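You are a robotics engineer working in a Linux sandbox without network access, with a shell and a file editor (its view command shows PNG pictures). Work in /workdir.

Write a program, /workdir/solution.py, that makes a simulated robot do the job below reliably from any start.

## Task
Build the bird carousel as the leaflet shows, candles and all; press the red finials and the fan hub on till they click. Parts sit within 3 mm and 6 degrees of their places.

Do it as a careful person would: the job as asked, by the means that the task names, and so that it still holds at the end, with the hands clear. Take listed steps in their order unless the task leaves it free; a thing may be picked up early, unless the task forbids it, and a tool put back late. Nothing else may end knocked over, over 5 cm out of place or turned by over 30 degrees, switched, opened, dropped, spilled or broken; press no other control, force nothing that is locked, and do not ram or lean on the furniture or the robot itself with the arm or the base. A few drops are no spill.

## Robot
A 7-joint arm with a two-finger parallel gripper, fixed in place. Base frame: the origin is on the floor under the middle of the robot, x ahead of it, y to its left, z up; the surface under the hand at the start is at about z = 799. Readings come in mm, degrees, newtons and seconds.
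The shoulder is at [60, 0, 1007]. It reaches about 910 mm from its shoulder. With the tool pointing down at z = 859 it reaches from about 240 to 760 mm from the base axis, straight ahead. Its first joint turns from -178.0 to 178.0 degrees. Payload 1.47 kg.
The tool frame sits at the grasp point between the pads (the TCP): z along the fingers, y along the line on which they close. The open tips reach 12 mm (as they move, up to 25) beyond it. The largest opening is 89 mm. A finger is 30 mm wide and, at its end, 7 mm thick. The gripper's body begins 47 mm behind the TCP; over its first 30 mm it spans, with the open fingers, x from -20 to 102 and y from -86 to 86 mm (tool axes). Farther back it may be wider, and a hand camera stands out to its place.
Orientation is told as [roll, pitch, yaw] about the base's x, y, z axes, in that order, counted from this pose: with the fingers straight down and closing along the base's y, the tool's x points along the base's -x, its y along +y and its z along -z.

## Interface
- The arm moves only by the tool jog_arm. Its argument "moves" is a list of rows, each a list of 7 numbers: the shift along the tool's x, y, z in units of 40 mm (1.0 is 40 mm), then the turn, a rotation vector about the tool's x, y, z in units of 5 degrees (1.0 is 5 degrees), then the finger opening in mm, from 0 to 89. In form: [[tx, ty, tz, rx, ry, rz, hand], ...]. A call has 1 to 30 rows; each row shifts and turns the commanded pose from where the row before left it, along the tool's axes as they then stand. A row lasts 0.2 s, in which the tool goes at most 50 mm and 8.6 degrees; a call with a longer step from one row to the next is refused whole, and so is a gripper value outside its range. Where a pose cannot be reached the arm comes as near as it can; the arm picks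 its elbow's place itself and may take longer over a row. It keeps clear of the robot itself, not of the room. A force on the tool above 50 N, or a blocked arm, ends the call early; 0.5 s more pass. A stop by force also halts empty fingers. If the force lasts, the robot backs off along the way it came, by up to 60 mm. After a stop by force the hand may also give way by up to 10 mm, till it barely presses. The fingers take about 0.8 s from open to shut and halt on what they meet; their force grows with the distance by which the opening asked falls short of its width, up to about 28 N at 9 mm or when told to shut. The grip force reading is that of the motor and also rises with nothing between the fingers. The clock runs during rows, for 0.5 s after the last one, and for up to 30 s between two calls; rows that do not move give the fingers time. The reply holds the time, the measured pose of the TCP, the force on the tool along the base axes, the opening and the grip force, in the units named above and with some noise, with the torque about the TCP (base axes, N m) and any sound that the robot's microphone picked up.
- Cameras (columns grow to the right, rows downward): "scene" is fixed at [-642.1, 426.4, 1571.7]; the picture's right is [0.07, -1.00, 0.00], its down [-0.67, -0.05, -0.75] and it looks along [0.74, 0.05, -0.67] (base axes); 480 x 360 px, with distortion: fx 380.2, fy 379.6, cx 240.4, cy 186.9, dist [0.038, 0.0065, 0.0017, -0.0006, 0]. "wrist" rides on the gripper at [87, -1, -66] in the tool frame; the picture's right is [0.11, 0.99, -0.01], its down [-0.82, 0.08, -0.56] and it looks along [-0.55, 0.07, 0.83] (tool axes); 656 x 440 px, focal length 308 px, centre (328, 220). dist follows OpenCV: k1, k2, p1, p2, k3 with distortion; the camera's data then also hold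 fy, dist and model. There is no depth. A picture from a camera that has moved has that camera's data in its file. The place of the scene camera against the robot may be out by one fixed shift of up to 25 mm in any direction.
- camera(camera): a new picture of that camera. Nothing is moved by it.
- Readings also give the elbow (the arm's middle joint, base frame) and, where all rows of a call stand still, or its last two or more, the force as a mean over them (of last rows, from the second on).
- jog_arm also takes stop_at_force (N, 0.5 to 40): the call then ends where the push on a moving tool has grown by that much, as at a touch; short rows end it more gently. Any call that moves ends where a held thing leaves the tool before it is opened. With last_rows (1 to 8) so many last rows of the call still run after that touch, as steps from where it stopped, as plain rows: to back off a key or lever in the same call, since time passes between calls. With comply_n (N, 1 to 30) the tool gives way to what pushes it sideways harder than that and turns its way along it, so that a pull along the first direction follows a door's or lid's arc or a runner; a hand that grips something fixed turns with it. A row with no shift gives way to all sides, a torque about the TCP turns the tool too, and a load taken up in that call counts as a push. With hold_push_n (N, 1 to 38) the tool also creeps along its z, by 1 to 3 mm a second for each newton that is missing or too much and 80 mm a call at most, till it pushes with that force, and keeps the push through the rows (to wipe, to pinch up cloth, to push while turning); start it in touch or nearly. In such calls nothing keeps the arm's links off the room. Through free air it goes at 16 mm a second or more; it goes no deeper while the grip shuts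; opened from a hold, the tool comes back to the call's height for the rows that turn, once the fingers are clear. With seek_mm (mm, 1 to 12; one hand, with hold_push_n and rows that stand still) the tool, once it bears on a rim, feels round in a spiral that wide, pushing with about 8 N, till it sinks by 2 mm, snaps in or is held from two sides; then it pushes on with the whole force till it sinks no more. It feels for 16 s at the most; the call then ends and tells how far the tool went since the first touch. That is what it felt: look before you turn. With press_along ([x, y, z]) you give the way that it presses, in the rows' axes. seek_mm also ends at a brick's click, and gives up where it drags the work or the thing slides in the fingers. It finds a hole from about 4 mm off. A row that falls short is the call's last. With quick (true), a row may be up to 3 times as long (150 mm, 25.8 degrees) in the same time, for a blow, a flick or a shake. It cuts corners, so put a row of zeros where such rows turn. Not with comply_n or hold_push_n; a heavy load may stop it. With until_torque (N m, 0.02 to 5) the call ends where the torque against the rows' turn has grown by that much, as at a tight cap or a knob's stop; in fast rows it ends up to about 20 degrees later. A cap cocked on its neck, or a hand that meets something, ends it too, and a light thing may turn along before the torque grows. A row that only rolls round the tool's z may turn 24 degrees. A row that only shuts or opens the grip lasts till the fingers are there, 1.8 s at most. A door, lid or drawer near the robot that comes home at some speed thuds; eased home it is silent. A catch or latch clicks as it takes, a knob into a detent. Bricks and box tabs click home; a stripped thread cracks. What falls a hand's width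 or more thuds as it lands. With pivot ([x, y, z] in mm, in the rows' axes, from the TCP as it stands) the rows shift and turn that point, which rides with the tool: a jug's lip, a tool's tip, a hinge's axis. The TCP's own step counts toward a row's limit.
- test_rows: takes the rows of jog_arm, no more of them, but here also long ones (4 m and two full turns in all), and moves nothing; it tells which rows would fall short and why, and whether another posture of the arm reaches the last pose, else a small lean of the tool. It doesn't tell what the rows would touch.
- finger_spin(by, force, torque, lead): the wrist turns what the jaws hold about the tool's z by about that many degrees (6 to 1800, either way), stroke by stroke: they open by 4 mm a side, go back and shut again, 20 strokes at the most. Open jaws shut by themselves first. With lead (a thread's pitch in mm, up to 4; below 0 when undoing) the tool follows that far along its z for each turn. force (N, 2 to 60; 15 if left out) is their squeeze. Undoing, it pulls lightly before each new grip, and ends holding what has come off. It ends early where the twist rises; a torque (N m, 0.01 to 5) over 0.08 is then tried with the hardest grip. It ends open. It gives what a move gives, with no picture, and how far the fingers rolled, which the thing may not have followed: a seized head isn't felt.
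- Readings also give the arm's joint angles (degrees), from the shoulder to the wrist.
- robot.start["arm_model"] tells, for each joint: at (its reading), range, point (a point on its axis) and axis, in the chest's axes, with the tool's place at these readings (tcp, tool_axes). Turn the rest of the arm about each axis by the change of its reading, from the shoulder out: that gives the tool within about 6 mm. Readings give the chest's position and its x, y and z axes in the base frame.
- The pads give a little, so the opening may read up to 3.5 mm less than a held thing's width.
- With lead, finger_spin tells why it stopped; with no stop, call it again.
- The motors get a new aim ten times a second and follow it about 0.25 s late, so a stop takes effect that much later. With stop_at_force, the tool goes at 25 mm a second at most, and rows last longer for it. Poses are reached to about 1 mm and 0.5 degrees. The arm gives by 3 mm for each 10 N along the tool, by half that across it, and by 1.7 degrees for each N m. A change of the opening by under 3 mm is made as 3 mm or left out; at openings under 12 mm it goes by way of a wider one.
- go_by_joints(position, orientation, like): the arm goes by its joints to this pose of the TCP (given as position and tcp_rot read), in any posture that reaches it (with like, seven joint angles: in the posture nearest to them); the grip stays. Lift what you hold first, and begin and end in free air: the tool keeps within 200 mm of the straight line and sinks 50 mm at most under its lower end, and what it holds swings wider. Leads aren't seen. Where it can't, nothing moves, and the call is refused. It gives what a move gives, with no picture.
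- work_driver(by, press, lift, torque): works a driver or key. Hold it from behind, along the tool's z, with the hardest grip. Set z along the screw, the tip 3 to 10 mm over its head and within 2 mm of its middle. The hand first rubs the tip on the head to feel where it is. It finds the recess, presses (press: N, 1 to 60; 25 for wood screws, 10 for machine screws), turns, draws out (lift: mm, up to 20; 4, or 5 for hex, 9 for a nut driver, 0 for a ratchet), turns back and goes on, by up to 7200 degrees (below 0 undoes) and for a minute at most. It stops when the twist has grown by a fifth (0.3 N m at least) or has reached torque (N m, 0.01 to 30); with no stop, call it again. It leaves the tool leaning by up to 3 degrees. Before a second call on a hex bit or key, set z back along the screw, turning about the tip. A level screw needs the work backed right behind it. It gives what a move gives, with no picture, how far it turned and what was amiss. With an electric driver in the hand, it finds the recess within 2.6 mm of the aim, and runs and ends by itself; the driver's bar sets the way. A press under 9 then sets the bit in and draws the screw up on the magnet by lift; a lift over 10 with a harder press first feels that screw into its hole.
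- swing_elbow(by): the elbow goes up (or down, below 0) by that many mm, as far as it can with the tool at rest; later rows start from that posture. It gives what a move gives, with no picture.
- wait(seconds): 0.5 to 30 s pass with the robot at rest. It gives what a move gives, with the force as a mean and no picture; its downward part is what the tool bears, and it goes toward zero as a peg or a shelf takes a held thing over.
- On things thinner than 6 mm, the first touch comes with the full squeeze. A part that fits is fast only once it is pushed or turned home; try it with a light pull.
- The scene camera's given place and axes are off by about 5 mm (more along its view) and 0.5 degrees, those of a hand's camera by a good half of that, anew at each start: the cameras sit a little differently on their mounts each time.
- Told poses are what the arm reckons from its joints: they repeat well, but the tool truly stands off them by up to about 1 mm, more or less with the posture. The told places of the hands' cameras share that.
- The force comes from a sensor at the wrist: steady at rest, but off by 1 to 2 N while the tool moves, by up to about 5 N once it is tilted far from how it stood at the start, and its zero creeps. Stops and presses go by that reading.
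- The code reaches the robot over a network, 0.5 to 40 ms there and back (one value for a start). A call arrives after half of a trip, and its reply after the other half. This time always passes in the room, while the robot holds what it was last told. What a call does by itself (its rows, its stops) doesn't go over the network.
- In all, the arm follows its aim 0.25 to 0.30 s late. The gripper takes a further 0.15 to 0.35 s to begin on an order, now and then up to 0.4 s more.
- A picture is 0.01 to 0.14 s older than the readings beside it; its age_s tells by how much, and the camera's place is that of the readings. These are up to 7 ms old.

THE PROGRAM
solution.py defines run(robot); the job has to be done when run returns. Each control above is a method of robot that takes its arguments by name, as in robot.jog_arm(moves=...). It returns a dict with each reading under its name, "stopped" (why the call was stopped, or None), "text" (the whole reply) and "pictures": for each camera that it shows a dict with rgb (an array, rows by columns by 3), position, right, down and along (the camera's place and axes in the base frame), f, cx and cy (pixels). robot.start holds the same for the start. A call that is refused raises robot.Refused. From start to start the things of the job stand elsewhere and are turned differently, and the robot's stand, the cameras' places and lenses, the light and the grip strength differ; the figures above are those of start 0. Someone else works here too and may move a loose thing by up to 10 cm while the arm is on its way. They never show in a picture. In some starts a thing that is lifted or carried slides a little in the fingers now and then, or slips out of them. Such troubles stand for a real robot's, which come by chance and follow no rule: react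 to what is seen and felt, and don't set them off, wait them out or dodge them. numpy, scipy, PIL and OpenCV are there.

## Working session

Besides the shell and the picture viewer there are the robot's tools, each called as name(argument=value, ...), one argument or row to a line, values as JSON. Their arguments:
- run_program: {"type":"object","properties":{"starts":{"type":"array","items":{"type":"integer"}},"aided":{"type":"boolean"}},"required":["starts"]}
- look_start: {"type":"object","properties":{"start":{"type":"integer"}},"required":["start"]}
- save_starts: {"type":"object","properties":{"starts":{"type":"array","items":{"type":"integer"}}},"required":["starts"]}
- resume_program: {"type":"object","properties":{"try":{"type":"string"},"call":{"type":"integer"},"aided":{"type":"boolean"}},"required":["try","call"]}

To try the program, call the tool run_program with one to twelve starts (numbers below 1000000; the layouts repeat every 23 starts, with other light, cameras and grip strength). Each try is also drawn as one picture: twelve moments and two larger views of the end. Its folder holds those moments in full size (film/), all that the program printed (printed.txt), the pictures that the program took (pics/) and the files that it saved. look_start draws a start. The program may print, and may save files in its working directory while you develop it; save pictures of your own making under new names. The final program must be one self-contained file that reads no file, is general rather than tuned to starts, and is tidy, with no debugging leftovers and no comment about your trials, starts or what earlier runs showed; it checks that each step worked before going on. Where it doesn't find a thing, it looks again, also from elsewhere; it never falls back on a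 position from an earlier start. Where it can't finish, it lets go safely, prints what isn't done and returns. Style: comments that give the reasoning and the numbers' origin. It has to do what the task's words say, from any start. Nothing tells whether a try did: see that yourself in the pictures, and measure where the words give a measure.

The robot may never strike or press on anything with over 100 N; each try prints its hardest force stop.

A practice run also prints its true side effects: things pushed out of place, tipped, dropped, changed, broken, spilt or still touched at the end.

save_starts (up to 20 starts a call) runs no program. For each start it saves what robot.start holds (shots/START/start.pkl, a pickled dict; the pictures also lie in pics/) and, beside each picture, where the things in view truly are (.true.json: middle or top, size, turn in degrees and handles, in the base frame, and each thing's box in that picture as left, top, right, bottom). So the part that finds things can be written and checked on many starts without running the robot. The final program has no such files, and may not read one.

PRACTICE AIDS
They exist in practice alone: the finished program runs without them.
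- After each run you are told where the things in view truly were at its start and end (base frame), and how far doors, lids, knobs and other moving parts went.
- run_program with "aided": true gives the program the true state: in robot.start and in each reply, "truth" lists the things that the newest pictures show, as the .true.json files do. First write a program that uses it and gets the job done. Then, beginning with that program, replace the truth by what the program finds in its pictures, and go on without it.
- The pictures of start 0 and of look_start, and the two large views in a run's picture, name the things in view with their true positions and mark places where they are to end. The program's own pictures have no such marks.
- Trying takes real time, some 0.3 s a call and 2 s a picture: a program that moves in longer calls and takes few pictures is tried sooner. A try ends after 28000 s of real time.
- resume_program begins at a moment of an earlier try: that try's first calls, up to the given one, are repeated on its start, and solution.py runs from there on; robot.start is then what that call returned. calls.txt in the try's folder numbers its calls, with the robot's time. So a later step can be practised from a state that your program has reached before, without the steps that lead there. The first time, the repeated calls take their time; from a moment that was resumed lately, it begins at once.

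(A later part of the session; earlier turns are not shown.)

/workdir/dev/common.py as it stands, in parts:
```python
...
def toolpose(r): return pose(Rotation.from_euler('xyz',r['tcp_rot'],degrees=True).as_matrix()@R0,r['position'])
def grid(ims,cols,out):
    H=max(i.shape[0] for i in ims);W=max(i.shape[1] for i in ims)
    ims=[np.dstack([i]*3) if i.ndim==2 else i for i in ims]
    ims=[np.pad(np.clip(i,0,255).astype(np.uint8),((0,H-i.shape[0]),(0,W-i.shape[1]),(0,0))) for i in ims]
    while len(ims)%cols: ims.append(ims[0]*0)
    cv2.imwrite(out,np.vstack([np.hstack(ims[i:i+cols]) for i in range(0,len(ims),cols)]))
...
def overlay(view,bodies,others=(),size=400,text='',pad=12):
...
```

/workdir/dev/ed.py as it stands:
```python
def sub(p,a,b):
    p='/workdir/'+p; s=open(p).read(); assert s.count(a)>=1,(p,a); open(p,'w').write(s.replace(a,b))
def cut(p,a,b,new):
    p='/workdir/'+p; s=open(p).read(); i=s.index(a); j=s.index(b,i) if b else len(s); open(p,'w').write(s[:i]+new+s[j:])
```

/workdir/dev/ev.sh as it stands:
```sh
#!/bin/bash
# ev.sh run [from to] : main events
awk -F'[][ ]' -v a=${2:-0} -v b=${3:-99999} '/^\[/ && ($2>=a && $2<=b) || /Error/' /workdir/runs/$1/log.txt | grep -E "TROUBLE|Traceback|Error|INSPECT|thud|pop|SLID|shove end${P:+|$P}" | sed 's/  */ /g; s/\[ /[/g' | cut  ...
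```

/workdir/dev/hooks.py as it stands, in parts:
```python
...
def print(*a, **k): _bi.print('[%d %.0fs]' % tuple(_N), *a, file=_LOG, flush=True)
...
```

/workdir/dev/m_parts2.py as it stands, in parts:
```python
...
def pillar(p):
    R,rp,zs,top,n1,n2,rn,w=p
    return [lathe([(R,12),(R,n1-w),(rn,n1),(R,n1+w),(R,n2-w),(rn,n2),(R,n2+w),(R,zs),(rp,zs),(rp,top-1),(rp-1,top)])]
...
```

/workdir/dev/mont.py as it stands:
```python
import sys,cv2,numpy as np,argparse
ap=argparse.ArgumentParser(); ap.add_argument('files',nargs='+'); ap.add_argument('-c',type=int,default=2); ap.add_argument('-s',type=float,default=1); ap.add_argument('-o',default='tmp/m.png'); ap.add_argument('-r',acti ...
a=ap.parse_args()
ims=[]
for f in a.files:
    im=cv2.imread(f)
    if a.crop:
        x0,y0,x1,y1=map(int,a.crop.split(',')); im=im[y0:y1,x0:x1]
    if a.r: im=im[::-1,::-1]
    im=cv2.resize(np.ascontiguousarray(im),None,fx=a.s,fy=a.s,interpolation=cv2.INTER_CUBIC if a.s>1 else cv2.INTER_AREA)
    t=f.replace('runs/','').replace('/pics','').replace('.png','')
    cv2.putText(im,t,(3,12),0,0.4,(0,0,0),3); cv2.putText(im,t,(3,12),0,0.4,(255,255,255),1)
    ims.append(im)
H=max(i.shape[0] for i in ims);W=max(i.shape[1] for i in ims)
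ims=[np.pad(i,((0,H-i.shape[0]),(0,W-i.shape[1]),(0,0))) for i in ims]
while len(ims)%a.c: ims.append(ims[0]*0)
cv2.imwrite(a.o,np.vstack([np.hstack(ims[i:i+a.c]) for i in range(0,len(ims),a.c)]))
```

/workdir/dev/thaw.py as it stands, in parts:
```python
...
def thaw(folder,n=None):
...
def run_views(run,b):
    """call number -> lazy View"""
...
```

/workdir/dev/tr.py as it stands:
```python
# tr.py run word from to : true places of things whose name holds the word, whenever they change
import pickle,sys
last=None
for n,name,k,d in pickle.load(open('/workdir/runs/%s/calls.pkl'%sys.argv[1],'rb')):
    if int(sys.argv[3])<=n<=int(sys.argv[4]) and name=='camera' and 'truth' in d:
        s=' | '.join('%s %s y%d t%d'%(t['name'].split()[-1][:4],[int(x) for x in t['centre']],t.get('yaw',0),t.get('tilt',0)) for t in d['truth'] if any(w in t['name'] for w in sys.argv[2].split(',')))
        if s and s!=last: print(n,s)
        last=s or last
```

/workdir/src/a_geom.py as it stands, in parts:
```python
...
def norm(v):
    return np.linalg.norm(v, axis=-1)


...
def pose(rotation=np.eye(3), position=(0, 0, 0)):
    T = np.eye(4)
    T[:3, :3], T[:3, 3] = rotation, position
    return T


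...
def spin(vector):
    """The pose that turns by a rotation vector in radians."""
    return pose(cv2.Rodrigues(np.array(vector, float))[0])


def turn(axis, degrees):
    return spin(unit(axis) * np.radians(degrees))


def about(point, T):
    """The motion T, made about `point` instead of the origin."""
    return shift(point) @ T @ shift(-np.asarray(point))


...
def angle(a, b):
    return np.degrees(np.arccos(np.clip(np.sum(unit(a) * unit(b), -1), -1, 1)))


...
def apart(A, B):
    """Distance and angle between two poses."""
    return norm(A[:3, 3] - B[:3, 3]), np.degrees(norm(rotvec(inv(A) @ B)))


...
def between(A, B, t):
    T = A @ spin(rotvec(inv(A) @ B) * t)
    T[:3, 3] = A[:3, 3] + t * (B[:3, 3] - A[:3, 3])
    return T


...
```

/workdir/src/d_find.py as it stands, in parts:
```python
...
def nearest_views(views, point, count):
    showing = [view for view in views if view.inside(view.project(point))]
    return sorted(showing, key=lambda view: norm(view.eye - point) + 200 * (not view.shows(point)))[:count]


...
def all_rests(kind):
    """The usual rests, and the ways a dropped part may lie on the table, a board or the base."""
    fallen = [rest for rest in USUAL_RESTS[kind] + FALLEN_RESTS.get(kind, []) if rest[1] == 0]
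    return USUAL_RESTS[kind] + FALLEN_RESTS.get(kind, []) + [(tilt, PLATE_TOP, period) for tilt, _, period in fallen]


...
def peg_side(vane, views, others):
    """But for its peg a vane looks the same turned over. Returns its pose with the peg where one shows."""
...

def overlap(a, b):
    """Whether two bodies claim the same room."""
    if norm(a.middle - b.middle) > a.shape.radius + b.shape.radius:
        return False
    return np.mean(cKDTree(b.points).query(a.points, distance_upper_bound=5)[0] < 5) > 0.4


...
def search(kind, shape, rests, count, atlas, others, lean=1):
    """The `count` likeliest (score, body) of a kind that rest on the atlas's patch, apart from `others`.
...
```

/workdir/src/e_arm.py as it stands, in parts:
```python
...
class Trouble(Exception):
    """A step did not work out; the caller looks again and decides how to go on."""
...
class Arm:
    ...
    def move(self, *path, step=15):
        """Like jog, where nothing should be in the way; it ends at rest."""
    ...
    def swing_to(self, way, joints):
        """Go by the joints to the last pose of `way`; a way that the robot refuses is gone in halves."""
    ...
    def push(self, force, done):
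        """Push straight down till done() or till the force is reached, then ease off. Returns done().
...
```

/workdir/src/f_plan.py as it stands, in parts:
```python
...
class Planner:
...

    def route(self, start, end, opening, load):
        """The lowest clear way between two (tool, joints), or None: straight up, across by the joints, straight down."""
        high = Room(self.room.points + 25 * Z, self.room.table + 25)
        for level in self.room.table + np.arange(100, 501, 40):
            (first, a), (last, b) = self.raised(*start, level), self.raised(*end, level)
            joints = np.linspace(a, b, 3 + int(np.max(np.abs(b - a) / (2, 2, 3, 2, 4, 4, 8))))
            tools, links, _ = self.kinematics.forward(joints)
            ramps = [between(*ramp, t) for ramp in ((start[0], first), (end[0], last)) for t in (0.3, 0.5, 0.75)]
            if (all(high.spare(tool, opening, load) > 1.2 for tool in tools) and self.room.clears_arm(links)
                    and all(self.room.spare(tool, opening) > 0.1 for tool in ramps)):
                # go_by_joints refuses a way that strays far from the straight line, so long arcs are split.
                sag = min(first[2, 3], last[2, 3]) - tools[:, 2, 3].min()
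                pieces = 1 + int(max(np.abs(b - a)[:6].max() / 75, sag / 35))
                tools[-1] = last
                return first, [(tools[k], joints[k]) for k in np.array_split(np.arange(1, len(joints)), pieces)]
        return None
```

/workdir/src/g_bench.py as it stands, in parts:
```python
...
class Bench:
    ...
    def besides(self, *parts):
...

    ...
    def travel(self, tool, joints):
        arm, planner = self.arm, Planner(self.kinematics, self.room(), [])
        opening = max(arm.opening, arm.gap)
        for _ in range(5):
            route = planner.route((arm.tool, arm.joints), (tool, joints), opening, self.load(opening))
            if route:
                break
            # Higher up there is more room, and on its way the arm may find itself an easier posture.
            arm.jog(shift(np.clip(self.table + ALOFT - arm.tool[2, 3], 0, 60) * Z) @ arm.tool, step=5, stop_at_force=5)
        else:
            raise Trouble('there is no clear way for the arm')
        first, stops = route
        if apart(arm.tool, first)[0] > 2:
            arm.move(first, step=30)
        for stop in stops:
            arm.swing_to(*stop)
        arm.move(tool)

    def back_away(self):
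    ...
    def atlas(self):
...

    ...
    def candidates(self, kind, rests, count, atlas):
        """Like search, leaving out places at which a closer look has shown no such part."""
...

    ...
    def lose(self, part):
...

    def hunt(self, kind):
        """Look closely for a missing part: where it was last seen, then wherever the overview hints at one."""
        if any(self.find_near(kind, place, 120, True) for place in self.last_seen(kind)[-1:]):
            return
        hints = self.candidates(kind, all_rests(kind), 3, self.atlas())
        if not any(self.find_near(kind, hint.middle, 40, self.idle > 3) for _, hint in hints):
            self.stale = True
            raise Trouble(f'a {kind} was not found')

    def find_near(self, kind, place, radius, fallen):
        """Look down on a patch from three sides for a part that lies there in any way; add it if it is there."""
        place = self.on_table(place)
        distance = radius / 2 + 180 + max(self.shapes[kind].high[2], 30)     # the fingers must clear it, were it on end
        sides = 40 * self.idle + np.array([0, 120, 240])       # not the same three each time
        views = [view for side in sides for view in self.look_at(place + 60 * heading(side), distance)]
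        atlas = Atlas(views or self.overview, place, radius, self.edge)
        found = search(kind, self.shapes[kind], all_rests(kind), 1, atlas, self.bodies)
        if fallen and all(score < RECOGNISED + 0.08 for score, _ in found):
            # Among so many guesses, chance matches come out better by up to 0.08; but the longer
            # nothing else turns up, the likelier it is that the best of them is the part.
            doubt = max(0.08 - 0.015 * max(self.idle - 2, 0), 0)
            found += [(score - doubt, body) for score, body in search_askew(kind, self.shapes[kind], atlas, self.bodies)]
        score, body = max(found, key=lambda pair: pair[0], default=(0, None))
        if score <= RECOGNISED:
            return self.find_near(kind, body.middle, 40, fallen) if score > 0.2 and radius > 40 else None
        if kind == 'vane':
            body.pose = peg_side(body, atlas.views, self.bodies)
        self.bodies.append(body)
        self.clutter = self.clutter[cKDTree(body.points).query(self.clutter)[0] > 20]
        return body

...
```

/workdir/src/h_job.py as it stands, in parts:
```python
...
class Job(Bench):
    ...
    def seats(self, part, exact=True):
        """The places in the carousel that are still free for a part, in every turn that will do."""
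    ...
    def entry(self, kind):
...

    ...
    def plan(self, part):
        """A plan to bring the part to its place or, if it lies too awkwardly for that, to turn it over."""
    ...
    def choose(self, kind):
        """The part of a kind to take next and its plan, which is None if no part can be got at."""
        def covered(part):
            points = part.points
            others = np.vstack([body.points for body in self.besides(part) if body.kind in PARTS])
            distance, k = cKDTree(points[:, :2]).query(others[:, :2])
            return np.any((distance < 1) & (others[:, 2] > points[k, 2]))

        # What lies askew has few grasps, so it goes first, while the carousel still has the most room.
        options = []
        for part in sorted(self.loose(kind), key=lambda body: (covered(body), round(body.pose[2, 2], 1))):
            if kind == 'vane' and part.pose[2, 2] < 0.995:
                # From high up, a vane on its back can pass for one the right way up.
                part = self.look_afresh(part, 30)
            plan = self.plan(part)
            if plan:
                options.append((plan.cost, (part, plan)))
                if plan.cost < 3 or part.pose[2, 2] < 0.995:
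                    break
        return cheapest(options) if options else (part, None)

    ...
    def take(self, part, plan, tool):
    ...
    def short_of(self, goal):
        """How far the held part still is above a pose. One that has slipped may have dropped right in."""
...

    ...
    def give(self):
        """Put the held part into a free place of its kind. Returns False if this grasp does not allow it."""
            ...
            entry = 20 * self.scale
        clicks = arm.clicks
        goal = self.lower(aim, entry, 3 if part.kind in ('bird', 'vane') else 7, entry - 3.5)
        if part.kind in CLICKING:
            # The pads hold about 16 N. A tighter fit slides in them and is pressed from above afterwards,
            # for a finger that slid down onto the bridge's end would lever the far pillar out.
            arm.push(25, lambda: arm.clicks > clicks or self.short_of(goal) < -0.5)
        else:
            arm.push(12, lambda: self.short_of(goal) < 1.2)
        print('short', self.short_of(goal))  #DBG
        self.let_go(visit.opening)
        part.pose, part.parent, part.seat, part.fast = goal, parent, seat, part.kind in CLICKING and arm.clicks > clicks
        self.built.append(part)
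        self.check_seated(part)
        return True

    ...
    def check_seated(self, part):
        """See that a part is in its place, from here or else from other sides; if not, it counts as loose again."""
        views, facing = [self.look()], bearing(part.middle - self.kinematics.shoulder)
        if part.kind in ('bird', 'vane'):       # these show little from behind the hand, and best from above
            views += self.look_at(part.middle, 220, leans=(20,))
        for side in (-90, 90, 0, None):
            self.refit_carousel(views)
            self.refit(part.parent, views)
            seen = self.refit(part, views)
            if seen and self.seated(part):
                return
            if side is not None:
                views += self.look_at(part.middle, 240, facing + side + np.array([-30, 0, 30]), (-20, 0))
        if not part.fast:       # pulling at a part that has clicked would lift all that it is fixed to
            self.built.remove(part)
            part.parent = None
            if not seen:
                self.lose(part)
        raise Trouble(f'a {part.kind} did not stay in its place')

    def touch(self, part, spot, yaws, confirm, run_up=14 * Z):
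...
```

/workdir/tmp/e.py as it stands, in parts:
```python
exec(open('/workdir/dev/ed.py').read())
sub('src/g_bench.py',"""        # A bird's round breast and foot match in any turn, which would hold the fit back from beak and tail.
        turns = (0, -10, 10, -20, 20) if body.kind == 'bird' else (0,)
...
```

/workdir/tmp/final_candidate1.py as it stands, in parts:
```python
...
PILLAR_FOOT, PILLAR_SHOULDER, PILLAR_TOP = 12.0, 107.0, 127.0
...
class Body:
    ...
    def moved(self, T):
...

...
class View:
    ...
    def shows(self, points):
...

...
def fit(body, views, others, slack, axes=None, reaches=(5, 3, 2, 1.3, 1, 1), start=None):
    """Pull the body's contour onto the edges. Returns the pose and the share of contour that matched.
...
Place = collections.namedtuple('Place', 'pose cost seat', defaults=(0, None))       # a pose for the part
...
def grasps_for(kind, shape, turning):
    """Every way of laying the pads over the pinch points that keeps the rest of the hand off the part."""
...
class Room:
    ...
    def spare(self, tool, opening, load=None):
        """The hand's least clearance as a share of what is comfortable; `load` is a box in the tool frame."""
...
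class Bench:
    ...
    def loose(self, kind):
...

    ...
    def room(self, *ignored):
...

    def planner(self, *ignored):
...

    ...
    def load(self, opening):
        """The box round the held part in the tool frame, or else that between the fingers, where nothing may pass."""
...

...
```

```bash
cd /workdir && P="search pillar|refit pillar|match pillar|took|held|seated|lower|short|PLAN [0-9]" W=150 dev/ev.sh 044_start1 424 700 | head -70; cat dev/pic.sh
```

```text
[424 644s] TROUBLE injected drop
[452 672s] refit pillar m 0.79 d [0.27 -0.16 -0.12] r [0.06 0.07 -0. ] -> [548.81 262.49 812.6 ] z[0. 0. 1.] yaw -1.3
[452 672s] search pillar r120 2.1s ['0.50 [603. 309. 818.] t90', '0.38 [602. 319. 830.] t90']
[452 672s] PLAN 0.7s ASIDE grasp [-22.14 0. 69.23] z[1. 0. 0.] yaw 0.0 w 17.1 costs 6.4 2.6 2.9 lean 15 0 open 18 [26. 50. 0. 63. 9. 79. -54.] [30. 37
[452 672s] PLAN 2.9s ASIDE grasp [-22.14 0. 76.23] z[1. 0. 0.] yaw 0.0 w 17.1 costs 3.8 5.3 -0.0 lean 15 0 open 18 [25. 49. 0. 65. 9. 79. -54.] [5. 30
[460 697s] refit pillar m 0.38 d [-1.79 0.62 0.08] r [-0.2 0.03 -2.05] -> [618.92 375.68 816.94] z[-0.26 -0.97 0.01] yaw -105.3
[460 697s] TROUBLE a pillar is not where it was
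[488 729s] refit pillar m 0.77 d [0.16 -0.01 -0.01] r [0.05 -0.03 -0. ] -> [549.01 262.53 812.59] z[0. 0. 1.] yaw -1.3
[488 729s] search pillar r120 2.2s ['0.49 [603. 317. 818.] t90', '0.38 [596. 300. 832.] t90', '0.31 [449. 241. 829.] t90']
[488 729s] PLAN 0.5s seat grasp [22.14 0. 81.23] z[-1. 0. -0.] yaw 180.0 w 17.1 costs 3.6 2.0 3.3 lean 15 90 open 5 [27. 53. 0. 58. 10. 81. -50.] [9. 
[494 741s] refit pillar m 0.37 d [0.01 0.27 0.03] r [-0.27 0.06 -0.2 ] -> [584.83 250.85 818.35] z[0.27 0.96 -0.01] yaw -96.1
[494 741s] TROUBLE a pillar is not where it was
[522 772s] refit pillar m 0.77 d [-0.19 -0.05 0.04] r [0.04 0.03 0. ] -> [548.77 262.53 812.63] z[0. -0. 1.] yaw -1.3
[522 772s] search pillar r120 2.7s ['0.53 [603. 309. 817.] t90', '0.39 [601. 319. 830.] t89', '0.33 [460. 232. 830.] t90', '0.25 [577. 248. 833.] t90'
[534 789s] search pillar r120 1.0s ['0.67 [601. 309. 817.] t90']
[534 789s] PLAN 0.3s seat grasp [0. 0. 113.29] z[0. 0. -1.] yaw 180.0 w 17.1 costs 0.0 0.0 0.1 lean 0 0 open 18 [28. 18. 0. 100. 0. 61. -151.] [62. 2.
[540 800s] refit pillar m 0.77 d [-0.09 0. -0.03] r [-0.01 -0.26 0. ] -> [548.99 262.51 812.6 ] z[-0. 0. 1.] yaw -1.3
[540 800s] match pillar m 0.75 d [0.01 0.01 0.04] r [0.02 -0.09 -0.02] -> [549.11 262.55 812.64] z[-0. -0. 1.] yaw -1.3
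[542 805s] took pillar gap 17.2 width 17.1 off [-0.6 -0.62 -0.31]
[544 807s] held pillar m 0.72 gap 17.2 foot [-0.02 0.71 -0.12] r [-0.43 -0. -0.01] 
[551 819s] held pillar m 0.73 gap 17.2 foot [-0.1 -0.25 0.01] r [0.12 -0.05 0.01] 
[555 828s] lower pillar 0 [0. 0.] before [-0.33 -0.22 15.81] after [-0.13 -0.42 0.11] entry 13.0
[556 829s] short 0.10797098864645704
[559 833s] refit pillar m 0.65 d [0.03 -0.35 -0.06] r [0.23 0.03 0. ] -> [279.13 416.87 827.56] z[0. -0. 1.] yaw 90.5
[559 833s] seated pillar [-0.07 0.01 -0.06] [0.03 -0.23 0. ]
[577 851s] seated turntable [-0.12 -0.19 0.59] [-0.17 0.07 0.6 ]
[577 851s] seated bird [0.52 0.14 0.06] [-0.16 -0.41 1.54]
[577 851s] seated bird [0.34 0.32 0.08] [-0.11 -0.18 -1.91]
[577 851s] seated candle [-0.08 0.04 0.09] [-0.05 -0.69 0. ]
[577 851s] seated candle [-0.01 0.12 0.18] [-0.12 0.08 0. ]
[577 851s] seated candle [0.09 0.06 -0.01] [-0.34 0.24 0. ]
[577 851s] seated candle [0.02 -0.05 0.02] [-0.39 0.56 -0. ]
[577 851s] refit pillar m 0.77 d [-0.06 -0.12 -0.27] r [-0.08 -0.05 -0. ] -> [279.39 416.88 828.02] z[-0. -0. 1.] yaw 90.5
[577 851s] seated pillar [-0.29 0.01 -0.33] [-0.02 -0.15 -0. ]
[577 851s] INSPECT []
[605 884s] refit pillar m 0.55 d [-0.83 -0.01 0.15] r [-0.07 0.01 0.59] -> [617.1 375.8 816.89] z[-0.25 -0.97 0. ] yaw -38.5
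[605 884s] PLAN 0.4s seat grasp [-21.39 0. 86.96] z[0.97 0. -0.26] yaw 0.0 w 17.1 costs 3.6 0.7 2.2 lean 15 75 open 18 [26. 29. 0. 103. 18. 40. 117.] 
[611 894s] refit pillar m 0.46 d [-1.31 -0.92 0.1 ] r [-0.06 0.01 -1. ] -> [616.95 374.58 816.93] z[-0.26 -0.96 0. ] yaw -48.0
[611 894s] match pillar m 0.56 d [-0.09 -0.1 -0.03] r [-0.08 0.02 -0.01] -> [616.87 374.48 816.8 ] z[-0.26 -0.96 0.01] yaw -58.0
[613 900s] took pillar gap 16.8 width 17.1 off [-0.3 -0.16 0.71]
[615 902s] held pillar m 0.66 gap 16.8 foot [1.71 0.1 2.15] r [0. 7.81 -0.15] SLID
[625 915s] held pillar m 0.69 gap 16.8 foot [-0.15 -0.03 -0.12] r [0.02 -0.12 0.04] 
[629 922s] lower pillar 0 [0. 0.] before [-0.04 0.23 16.47] after [0.06 0.03 9.57] entry 13.0
[631 923s] held pillar m 0.56 gap 16.8 foot [0.04 -0.02 0.18] r [0.01 0.09 0.02] 
[633 927s] lower pillar 1 [0. 0.] before [-0.28 0.04 15.36] after [-0.11 -0.18 9.38] entry 13.0
[637 930s] short 9.380591571446303
[640 934s] refit pillar m 0.57 d [0.09 -0.66 -0.12] r [0.24 0.07 -0. ] -> [377.67 319.54 827.81] z[0. -0. 1.] yaw 105.5
[640 934s] seated pillar [-0.36 0.1 -0.12] [0. -0.25 -0. ]
[658 955s] seated turntable [-0.17 -0.3 0.56] [-0.24 0.15 0.51]
[658 955s] seated bird [0.45 0.09 0.09] [-0.22 -0.52 1.41]
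[658 955s] seated bird [0.28 0.21 0.14] [-0.18 -0.16 -1.56]
[658 955s] seated candle [-0.11 0.14 0.1 ] [-0.08 -0.66 0. ]
[658 955s] seated candle [0.02 0.08 0.25] [-0.01 0.16 0. ]
[658 955s] seated candle [0.07 0. -0. ] [-0.28 0.06 0. ]
[658 955s] seated candle [0.03 -0.1 0.03] [-0.36 0.59 -0. ]
[658 955s] refit pillar m 0.74 d [-0.05 0.09 -0.06] r [-0.07 -0.05 -0. ] -> [279.39 416.56 827.67] z[-0. 0. 1.] yaw 90.5
[658 955s] seated pillar [-0.28 -0. -0.4 ] [-0.07 -0.09 -0. ]
[658 955s] refit pillar m 0.60 d [-0.45 0.88 -0.23] r [-0.47 -0.17 -0. ] -> [377.99 319.59 827.94] z[-0. 0.01 1. ] yaw 105.5
[658 955s] seated pillar [0.02 0.26 -0.35] [-0.03 0.25 -0. ]
[658 955s] INSPECT []
[658 955s] PLAN 0.0s seat grasp [0. 0. 27.63] z[0. 0. -1.] yaw 180.0 w 23.8 costs 0.0 0.7 0.2 lean 0 0 open 18 [15. -2. 0. 143. -0. 39. 59.] [54. -3. 
[667 973s] took bridge gap 23.8 width 23.8 off [0.04 -0.76 -0.01]
[669 975s] held bridge m 0.89 gap 23.8 foot [-0.14 -0.01 -0. ] r [-0.01 -0.07 -0. ] 
[676 983s] held bridge m 0.87 gap 23.8 foot [0.02 0.06 -0.02] r [-0. 0.11 -0.01] 
[676 983s] refit pillar m 0.66 d [0.03 -0.1 0.03] r [-0.01 -0.04 -0. ] -> [279.57 416.76 827.52] z[-0. 0. 1.] yaw 90.4
[676 983s] refit pillar m 0.63 d [-0.24 0.1 -0.04] r [-0.08 -0.06 0. ] -> [377.82 319.79 827.68] z[-0. 0.01 1. ] yaw 105.4
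[679 991s] lower bridge 0 [0. 0.] before [0.16 -0.12 24.21] after [0.46 -0.42 8.51] entry 20.9
[681 992s] held bridge m 0.87 gap 23.8 foot [0. -0.01 -0.01] r [0. 0. 0.01] 
[685 1000s] lower bridge 1 [0. 0.] before [0.18 -0.17 23.63] after [-0.15 -0.01 -0.57] entry 20.9
[688 1007s] lower bridge 0 [0. 0.] before [0.06 0.14 24.43] after [0.66 0.44 3.94] entry 21.7
#!/bin/bash
# pic.sh run call... : montage of the wrist pictures taken at those (log) call numbers
cd /workdir; r=$1; shift
python3 dev/mont.py $(python3 - $r "$@" <<'P'
import pickle,sys,glob
C=[c[0] for c in pickle.load(open('runs/%s/calls.pkl'%sys.argv[1],'rb')) if c[1]=='camera']
F=sorted(glob.glob('runs/%s/pics/*wrist.png'%sys.argv[1]),key=lambda f:int(f.split('/')[-1].split('_')[0]))[-len(C):]
print(*[F[min(range(len(C)),key=lambda i:abs(C[i]-int(n)))] for n in sys.argv[2:]])
P
) -c ${C:-2} -r -s ${S:-1}
```

```bash
cd /workdir && P="search pillar|refit pillar|match pillar|took|seated|PLAN [0-9]" W=190 dev/ev.sh 044_start9 400 640 | grep -v -E "seated (candle|turnt)" | head -50; python3 dev/tr.py 044_start9 pillar,turntable 395 660 | tail -12
```

```text
[400 676s] TROUBLE injected drop
[430 707s] refit pillar m 0.69 d [-0.33 0.35 -0.02] r [-0.08 0.08 -0. ] -> [593.05 220.52 811.36] z[0. 0. 1.] yaw -3.0
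[430 707s] search pillar r120 1.9s ['0.12 [597. 215. 833.] t90', '0.08 [485. 252. 814.] t90']
[442 721s] search pillar r120 1.0s ['0.33 [418. 421. 833.] t90']
[442 721s] search pillar r120 4.4s ['0.43 [436. 425. 848.] t52']
[442 721s] search pillar r120 2.2s ['0.57 [443. 427. 846.] t132']
[442 721s] search pillar r120 3.8s ['0.43 [446. 428. 844.] t129']
[442 721s] search pillar r120 2.2s ['0.50 [441. 427. 849.] t130']
[442 721s] search pillar r120 3.3s ['0.34 [420. 421. 860.] t66']
[442 721s] search pillar r120 2.3s ['0.33 [430. 424. 862.] t127']
[442 721s] search pillar r120 2.9s ['0.32 [420. 421. 861.] t67']
[442 721s] search pillar r120 2.3s ['0.27 [434. 427. 886.] t134']
[442 721s] PLAN 0.3s seat grasp [0. 0. 104.05] z[0. 0. -1.] yaw 180.0 w 15.6 costs 0.0 0.0 0.0 lean 0 0 open 18 [22. 23. 0. 95. -0. 62. -35.] [49. 1. 0. 122. -0. 57. 146.]
[448 753s] refit pillar m 0.73 d [0.45 -0.19 0.09] r [0.01 0.16 0. ] -> [593.32 220.34 811.46] z[0. 0. 1.] yaw -3.0
[448 753s] match pillar m 0.70 d [-0.08 -0.16 -0.02] r [0.04 -0. 0.02] -> [593.24 220.22 811.44] z[0. 0. 1.] yaw -3.0
[450 758s] took pillar gap 15.5 width 15.6 off [-0.23 0.04 -0.1 ]
[467 783s] refit pillar m 0.68 d [-0.44 -0.03 0.02] r [-0.02 -0.11 0. ] -> [363.54 350.91 825.77] z[-0. 0. 1.] yaw -157.2
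[467 783s] seated pillar [0.31 -0.08 0.02] [0.06 0.09 -0. ]
[481 798s] seated bird [0.6 0.44 0.13] [-0.3 -0.46 -1.15]
[481 798s] refit pillar m 0.61 d [-0.13 -0.05 -0.08] r [-0.06 0.16 -0. ] -> [363.29 350.78 825.8 ] z[-0. 0. 1.] yaw -157.1
[481 798s] seated pillar [0.64 -0.09 -0.05] [0.05 -0.08 -0. ]
[481 798s] INSPECT ['bird']
[482 798s] seated bird [0.08 -0.59 0.42] [0.43 -0.14 17.38]
[487 808s] seated bird [-0.12 2.65 0.53] [0.46 -0.34 30.43]
[491 813s] seated bird [-0.43 3.1 0.97] [-0.21 -0.44 52.39]
[495 818s] seated bird [-0.4 2.92 1.25] [-0.59 -0.21 52.47]
[495 818s] TROUBLE a bird did not stay in its place
[495 818s] PLAN 0.8s ASIDE grasp [-4.82 -10.87 46.4 ] z[0.23 0.25 -0.94] yaw -98.7 w 43.1 costs 2.2 1.3 1.3 lean 20 20 open 10 [44. 26. 0. 93. 15. 74. 10.] [44. 26. 0. 93. 15. 74. 10.]
[495 818s] PLAN 2.9s ASIDE grasp [-4.82 -10.87 46.4 ] z[0.23 0.25 -0.94] yaw -98.7 w 43.1 costs 2.2 1.3 0.2 lean 20 19 open 10 [44. 26. 0. 93. 15. 74. 10.] [16. 25. 0. 106. -25. 46. -118.]
[504 863s] took bird gap 27.3 width 43.1 off [-0.47 -0.79 0.06]
[505 864s] TROUBLE the fingers did not close on a bird as they should
[506 867s] PLAN 2.1s ASIDE grasp [-1.35 -16.53 41.09] z[0.16 0.5 -0.85] yaw -84.0 w 43.3 costs 2.2 3.7 4.1 lean 30 30 open 10 [44. 42. 0. 69. 13. 97. 4.] [44. 42. 0. 69. 13. 97. 4.]
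[506 867s] PLAN 7.1s ASIDE grasp [-1.35 -16.53 41.09] z[0.16 0.5 -0.85] yaw -84.0 w 43.3 costs 2.2 3.7 0.5 lean 30 31 open 10 [44. 42. 0. 69. 13. 97. 4.] [-2. 37. 0. 88. 33. 67. 43.]
[513 884s] TROUBLE a bird is not where it was
[540 913s] refit pillar m 0.30 d [3.27 2.2 0.03] r [0.02 -0.05 2.15] -> [401.46 415.77 887.74] z[0.71 0.22 -0.67] yaw -160.3
[540 913s] search pillar r120 2.0s ['0.08 [498. 235. 814.] t90']
[553 940s] PLAN 0.2s ASIDE grasp [-7.09 0. 35.74] z[0.5 0. -0.87] yaw 180.0 w 16.6 costs 0.0 1.2 1.2 lean 31 31 open 18 [40. 34. 0. 84. 22. 85. 39.] [40. 34. 0. 84. 22. 85. 39.]
[553 940s] PLAN 2.1s ASIDE grasp [-7.09 0. 35.74] z[0.5 0. -0.87] yaw 180.0 w 16.6 costs 0.0 1.2 1.4 lean 31 28 open 18 [40. 34. 0. 84. 22. 85. 39.] [19. 29. 0. 103. -37. 51. -73.]
[561 980s] took bird gap 16.4 width 16.6 off [-0.52 0.57 0.42]
[589 1018s] PLAN 3.2s seat grasp [18.36 0. 33.84] z[-0.5 0. -0.87] yaw 0.0 w 16.6 costs 1.8 0.7 4.1 lean 30 30 open 18 [-2. 43. 0. 78. 27. 76. 51.] [55. 45. 0. 65. -10. 98. -18.]
[597 1034s] took bird gap 16.4 width 16.6 off [1.07 0.51 0.66]
[621 1092s] PLAN 3.1s seat grasp [18.36 0. 33.84] z[-0.5 0. -0.87] yaw 0.0 w 16.6 costs 1.8 0.5 4.1 lean 29 30 open 18 [-1. 42. 0. 80. 27. 74. 52.] [55. 45. 0. 65. -10. 98. -18.]
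[629 1107s] took bird gap 16.4 width 16.6 off [-0.26 0.55 1.05]
[635 1120s] TROUBLE stopped in row 19: the force on the tool passed its limit at 70 N (the readings are from after the stop); the commanded pose is now the measured one
395 turn [372, 414, 900] y-105 t0 | pill [568, 261, 920] y-97 t0 | pill [594, 220, 874] y5 t0
405 turn [372, 414, 900] y-105 t0 | pill [437, 426, 850] y124 t49 | pill [594, 220, 874] y5 t0
452 turn [372, 414, 900] y-105 t0 | pill [437, 426, 850] y124 t49 | pill [594, 220, 920] y6 t0
457 turn [372, 414, 900] y-105 t0 | pill [437, 426, 850] y124 t49 | pill [284, 361, 1006] y-148 t0
459 turn [372, 414, 900] y-105 t0 | pill [437, 426, 850] y124 t49 | pill [364, 351, 936] y-148 t0
467 turn [372, 414, 900] y-105 t0 | pill [437, 426, 850] y124 t49 | pill [364, 351, 888] y-148 t0
511 turn [372, 414, 900] y-95 t0 | pill [449, 436, 837] y103 t64 | pill [364, 351, 888] y-148 t0
563 turn [372, 414, 900] y-95 t0 | pill [456, 434, 833] y94 t68 | pill [364, 351, 888] y-148 t0
650 turn [372, 414, 900] y-104 t0 | pill [472, 433, 826] y105 t76 | pill [364, 351, 888] y-135 t0
```

```bash
cd /workdir; for f in runs/03[6-9]_start*/log.txt runs/044_start*/log.txt; do awk '/ lower /{k=$4} / short /{print k, $4, FILENAME}' $f; done | sort -k1,1 -k2,2g | awk '{n[$1]++; c[$1]=b[$1]; b[$1]=a[$1]; a[$1]=sprintf("%.1f",$2)} END{for(k in n) print k, n[k], c[k], b[k], a[k]}'
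cat > dev/t_hit.py <<'E'
exec(open('/workdir/dev/thaw.py').read())
run,n=sys.argv[1],int(sys.argv[2])
ns=[k for k in sorted(int(g.split('snap')[-1][:-4]) for g in glob.glob('/workdir/runs/%s/snap*.pkl'%run)) if k<n]
b=thaw(run,ns[-1]); C={c[0]:c for c in pickle.load(open('/workdir/runs/%s/calls.pkl'%run,'rb'))}
A=toolpose(C[n-1][3]); gap=C[n-1][3]['finger_gap']
if C[n][1]=='jog_arm':
    T=A; out=[]
    for r in C[n][2]['moves']:
        T=T@pose(spin(np.radians(5*np.array(r[3:6])))[:3,:3],40*np.array(r[:3])); out.append('%d:%.1f'%(T[2,3],b.room(*b.loose(sys.argv[3])).spare(T,gap)))
    print(*out)
else:
    B=toolpose(C[n][3]); print([round(float(b.room().spare(between(A,B,t),gap)),1) for t in np.linspace(0,1.2,7)])
    P=b.clutter[norm(b.clutter[:,:2]-B[:2,3])<180]; print(len(P),P.min(0),P.max(0))
E
python3 dev/t_hit.py 044_start9 635 bird; python3 dev/t_hit.py 044_start1 1626; dev/pic.sh 044_start1 1619 1624
```

```text
finial 41 0.8 0.8 2.1
vane 111 2.0 2.2 2.3
pillar 42 1.3 1.5 9.4
bird 46 1.0 1.0 1.7
turntable 119 1.2 1.3 1.3
hub 23 0.5 0.6 1.6
candle 84 1.4 2.4 2.7
bridge 21 1.6 1.8 4.0
1134:17.3 1122:16.9 1109:16.4 1097:7.1 1085:6.8 1073:6.4 1061:6.0 1048:5.7 1036:5.3 1024:4.9 1012:4.3 1000:3.2 987:0.7 975:-0.5 963:-0.6 951:-0.4 938:0.2 926:1.0 926:1.0
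[3.3, 3.1, 2.9, 2.8, 2.8, 2.8, 2.7]
9622 [200.19 558.39 812.39] [ 557.63  901.12 1082.39]
```

View /workdir/runs/044_start1/film.png

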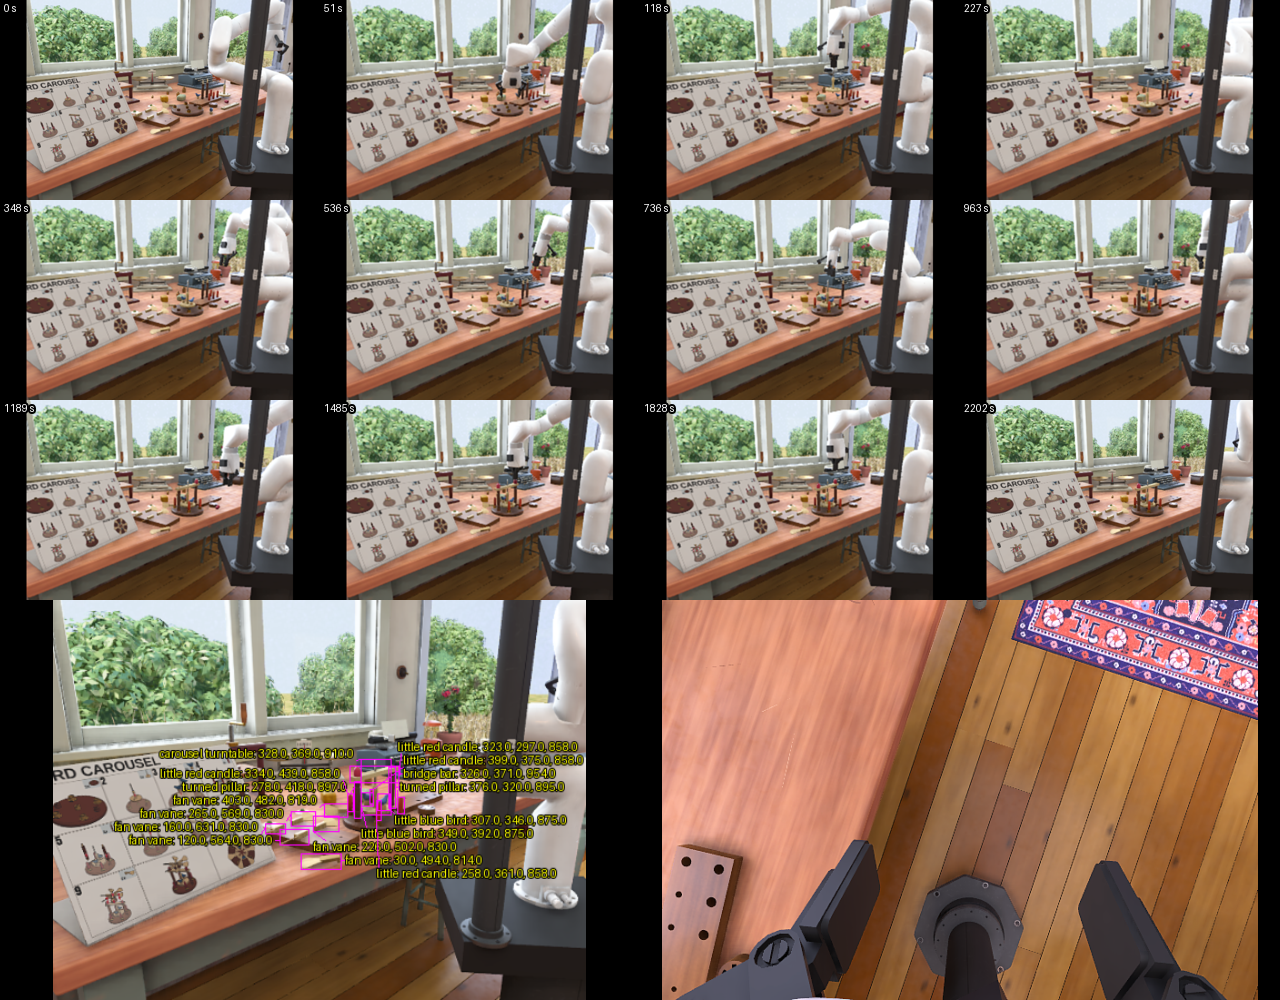

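View /workdir/tmp/m.png

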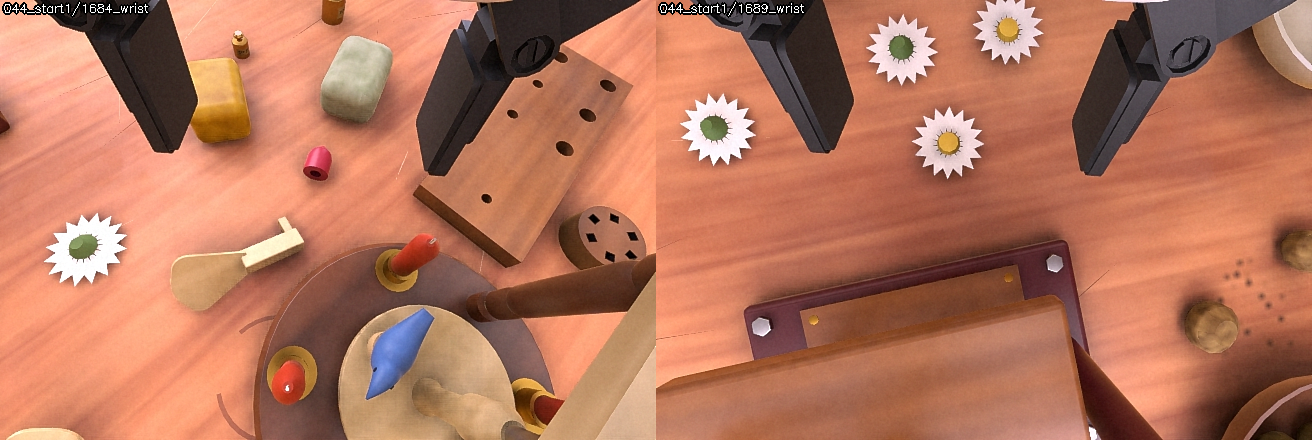

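```bash
cd /workdir && python3 - <<'E'
exec(open('dev/ed.py').read())
# dense ramps
sub('src/f_plan.py','''    def route(self, start, end, opening, load):''','''    def clear_ramp(self, foot, top, opening, load):
        """Whether the way up from a pose is clear, or at least no tighter than the pose itself."""
        load = load if norm((top - foot)[:2, 3]) > 1 else None      # straight up, a held part always comes free
        least = min(0.1, self.room.spare(foot, opening, load) - 0.1)
        shares = np.linspace(0, 1, 2 + int(apart(foot, top)[0] / 10))
        return all(self.room.spare(between(foot, top, t), opening, load) > least for t in shares)

    def route(self, start, end, opening, load):''')
sub('src/f_plan.py','''            ramps = [between(*ramp, t) for ramp in ((start[0], first), (end[0], last)) for t in (0.3, 0.5, 0.75)]
''','')
sub('src/f_plan.py','''and all(self.room.spare(tool, opening) > 0.1 for tool in ramps)):''',
 '''and self.clear_ramp(start[0], first, opening, load) and self.clear_ramp(end[0], last, opening, load)):''')
sub('src/g_bench.py','''            arm.swing_to(*stop)
        arm.move(tool)
''','''            arm.swing_to(*stop)
        arm.move(tool, step=10)     # at 50 mm/s, a stop at 50 N that acts 0.25 s late stays under 100 N
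''')
# pillar ends
sub('src/d_find.py','''def overlap(a, b):''','''def long_peg_end(pillar, views, others):
    """A pillar's ends differ only by 8 mm of peg. Returns its pose with the longer peg where that shows."""
    # Found the wrong way round, it may have been matched by its shoulders or by its whole length.
    middles = np.array([PILLAR_FOOT + PILLAR_SHOULDER, PILLAR_TOP]) / 2 * pillar.shape.scale
    poses = [pillar.pose] + [pillar.pose @ about(middle * Z, turn(X, 180)) for middle in middles]
    return max((fit(pillar.moved(T), views, others, (3, 3, 1, 2, 2, 2)) for T in poses), key=lambda result: result[1])[0]


LOOKS_ALIKE_TURNED = {'vane': peg_side, 'pillar': long_peg_end}


def overlap(a, b):''')
sub('src/g_bench.py','''        if kind == 'vane':
            body.pose = peg_side(body, atlas.views, self.bodies)''','''        if kind in LOOKS_ALIKE_TURNED:
            body.pose = LOOKS_ALIKE_TURNED[kind](body, atlas.views, self.bodies)''')
sub('src/h_job.py','''            if kind == 'vane' and part.pose[2, 2] < 0.995:
                # From high up, a vane on its back can pass for one the right way up.
''','''            if kind in LOOKS_ALIKE_TURNED and part.pose[2, 2] < 0.995:
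                # From high up, a vane on its back can pass for one the right way up, and a pillar's top for its foot.
''')
# home check
sub('src/h_job.py','''            arm.push(12, lambda: self.short_of(goal) < 1.2)
''','''            arm.push(12, lambda: self.short_of(goal) < 1.2)
            if self.short_of(goal) > 5:     # how it sits in the fingers is known to half of that
                raise Trouble(f'a {part.kind} did not go all the way in')
''')
sub('src/h_job.py','''            if not seen:
                self.lose(part)
''','''            if not seen:
                self.stale = True
                self.lose(part)
''')
sub('src/g_bench.py','''        hints = self.candidates(kind, all_rests(kind), 3, self.atlas())
        if not any(self.find_near(kind, hint.middle, 40, self.idle > 3) for _, hint in hints):''',
'''        # Beyond the reach of the upright hand, the overview shows too little of what stands in its way.
        hints = [hint.middle for _, hint in self.candidates(kind, all_rests(kind), 3, self.atlas())
                 if norm((hint.middle - self.kinematics.shoulder)[:2]) < 780]
        if not any(self.find_near(kind, hint, 40, self.idle > 3) for hint in hints):''')
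E
cat > dev/t_ends.py <<'E'
exec(open('/workdir/dev/thaw.py').read())
import re
for f in sorted(glob.glob('/workdir/runs/0[34]*_start*/log.txt')):
    run=f.split('/')[-2]
    L=open(f).read()
    if 'INJECT pillar' not in L or not os.path.exists(f[:-7]+'calls.pkl') or not glob.glob(f[:-7]+'pics/*wrist.png'): continue
    C=pickle.load(open(f[:-7]+'calls.pkl','rb'))
    ovs=[int(g.split('overview')[-1][:-4]) for g in glob.glob(f[:-7]+'overview*.pkl')]
    snaps=sorted(int(g.split('snap')[-1][:-4]) for g in glob.glob(f[:-7]+'snap*.pkl')); n0=int(re.search(r'\[(\d+) \d+s\] INJECT pillar',L)[1]); done=0
    for n in snaps:
        if n<n0 or done>=4: continue
        S=pickle.load(open(f[:-7]+'snap%d.pkl'%n,'rb'))
        if S['held'] is not None or not any(k=='pillar' and T[2,2]<0.9 for k,T,_ in S['bodies']) or not re.search(r'\[%d \d+s\] search pillar'%n,L): continue
        b=thaw(run,n); p=[x for x in b.loose('pillar') if x.pose[2,2]<0.9][0]
        cams,get=run_views(run,b)
        views=nearest_views(b.overview,p.middle,4) if n in ovs else [get(k) for k in cams if k<=n][-3:] if 0 else (nearest_views(b.overview,p.middle,4) if n in ovs else [get(k) for k in [k for k in cams if k<=n][-3:]])
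        poses=[p.pose]+[p.pose@about(m*b.scale*Z,turn(X,180)) for m in (59.5,63.5)]
        print(run,n,'ov' if n in ovs else 'near',p.pose[:3,2],['%.2f'%fit(p.moved(T),views,b.besides(p),(3,3,1,2,2,2))[1] for T in poses]); done+=1
E
python3 dev/t_ends.py
```

```text
044_start1 452 ov [-0.22 -0.97  0.01] ['0.56', '0.58', '0.50']
044_start1 488 ov [ 0.26  0.96 -0.  ] ['0.65', '0.59', '0.51']
044_start1 534 near [-0.26 -0.97  0.  ] ['0.71', '0.71', '0.63']
044_start10 609 near [-0.11 -0.99  0.  ] ['0.88', '0.81', '0.70']
044_start10 633 near [-0.11 -0.99  0.  ] ['0.87', '0.81', '0.69']
044_start11 498 near [ 0.96 -0.3  -0.  ] ['0.80', '0.73', '0.63']
044_start11 521 near [ 0.96 -0.28 -0.  ] ['0.85', '0.79', '0.69']
044_start3 332 ov [ 0.99  0.13 -0.  ] ['0.80', '0.77', '0.65']
044_start9 442 near [ 0.72  0.19 -0.67] ['0.67', '0.73', '0.68']
044_start9 716 near [-0.97  0.03  0.25] ['0.71', '0.64', '0.57']
```

```bash
cd /workdir && cat > dev/t_ends2.py <<'E'
exec(open('/workdir/dev/thaw.py').read())
ims=[]
for run,n in (('044_start1',534),('044_start9',442)):
    b=thaw(run,n); p=[x for x in b.loose('pillar') if x.pose[2,2]<0.9][0]
    cams,get=run_views(run,b); views=[get(k) for k in [k for k in cams if k<=n][-3:]]
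    ims+=[overlay(v,[p],b.besides(p),400,'%s'%run,25) for v in views]
grid(ims,3,'/workdir/tmp/m.png')
E
python3 dev/t_ends2.py
```

```text
(no output)
```

View /workdir/tmp/m.png

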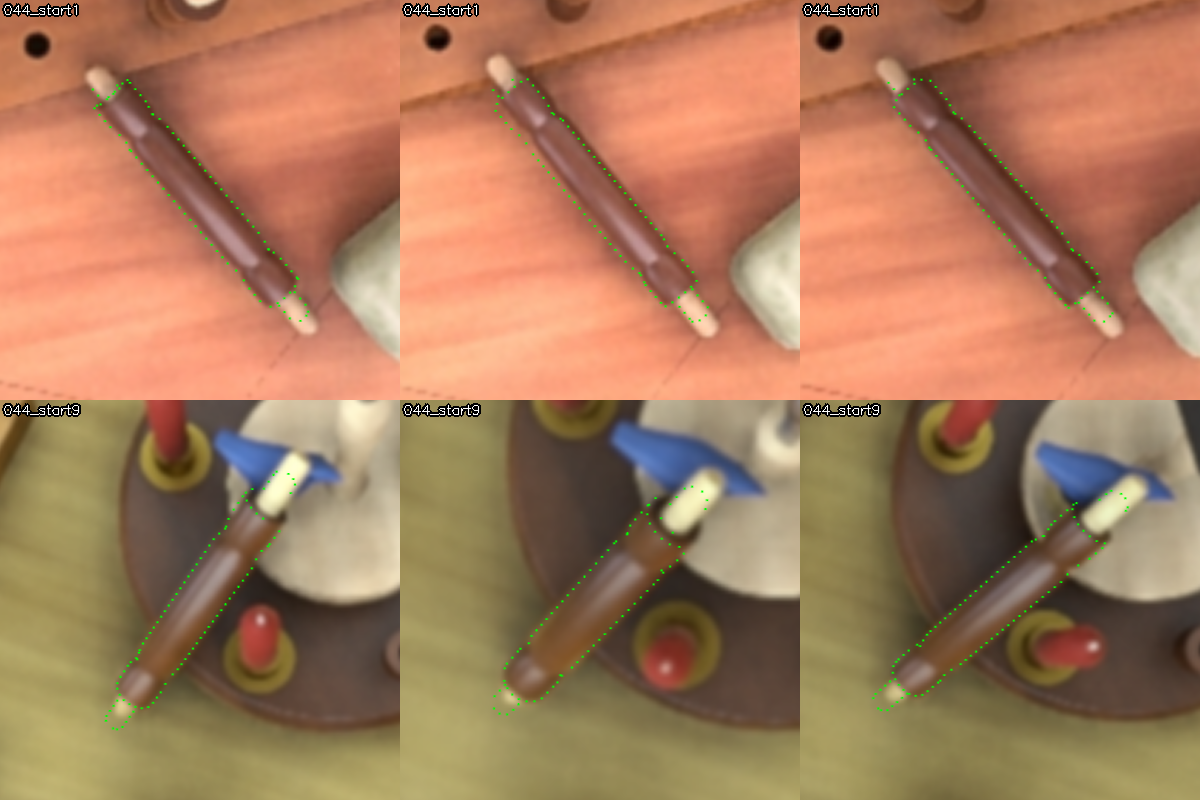

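```bash
cd /workdir && sed -i 's/views,b.besides(p),(3,3,1,2,2,2))\[1\] for T in poses\])/views,[],(3,3,5,6,6,3))[1] for T in poses])/' dev/t_ends.py && python3 dev/t_ends.py
cat > dev/t_late.py <<'E'
exec(open('/workdir/dev/thaw.py').read())
for n in (804,841):
    b=thaw('044_start3',n); part=b.loose('bird')[0]
    t=time.time(); p=b.planner(part).plan(grasps_for('bird',part.shape,True),[Place(part.pose)],b.seats(part,False),b.entry('bird')+35)
    print(n,'%.0fs'%(time.time()-t),p and (p.grasp.width,p.grasp.cost,p.take.cost,p.give.cost,angle(p.take.stops[0][:3,2],-Z),angle(p.give.stops[0][:3,2],-Z)))
    t=time.time(); p=b.planner(part).plan(grasps_for('bird',part.shape,False),b.seats(part,False),b.seats(part,False),b.entry('bird')+35)
    print(n,'%.0fs'%(time.time()-t),p and (p.grasp.width,p.grasp.cost,p.take.cost,p.give.cost,angle(p.take.stops[0][:3,2],-Z),angle(p.give.stops[0][:3,2],-Z)))
E
python3 dev/t_late.py
```

```text
044_start1 452 ov [-0.22 -0.97  0.01] ['0.74', '0.80', '0.57']
044_start1 488 ov [ 0.26  0.96 -0.  ] ['0.78', '0.72', '0.60']
044_start1 534 near [-0.26 -0.97  0.  ] ['0.77', '0.85', '0.68']
044_start10 609 near [-0.11 -0.99  0.  ] ['0.88', '0.81', '0.69']
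044_start10 633 near [-0.11 -0.99  0.  ] ['0.87', '0.81', '0.70']
044_start11 498 near [ 0.96 -0.3  -0.  ] ['0.80', '0.74', '0.63']
044_start11 521 near [ 0.96 -0.28 -0.  ] ['0.85', '0.78', '0.69']
044_start3 332 ov [ 0.99  0.13 -0.  ] ['0.77', '0.72', '0.63']
044_start9 442 near [ 0.72  0.19 -0.67] ['0.68', '0.74', '0.73']
044_start9 716 near [-0.97  0.03  0.25] ['0.66', '0.61', '0.55']
804 6s None
804 1s None
841 14s (np.float64(47.18236759901541), 1.0, np.float64(3.043791450937578), np.float64(2.882169706521585), np.float64(31.67868596750841), np.float64(31.86812064068054))
841 1s None
```

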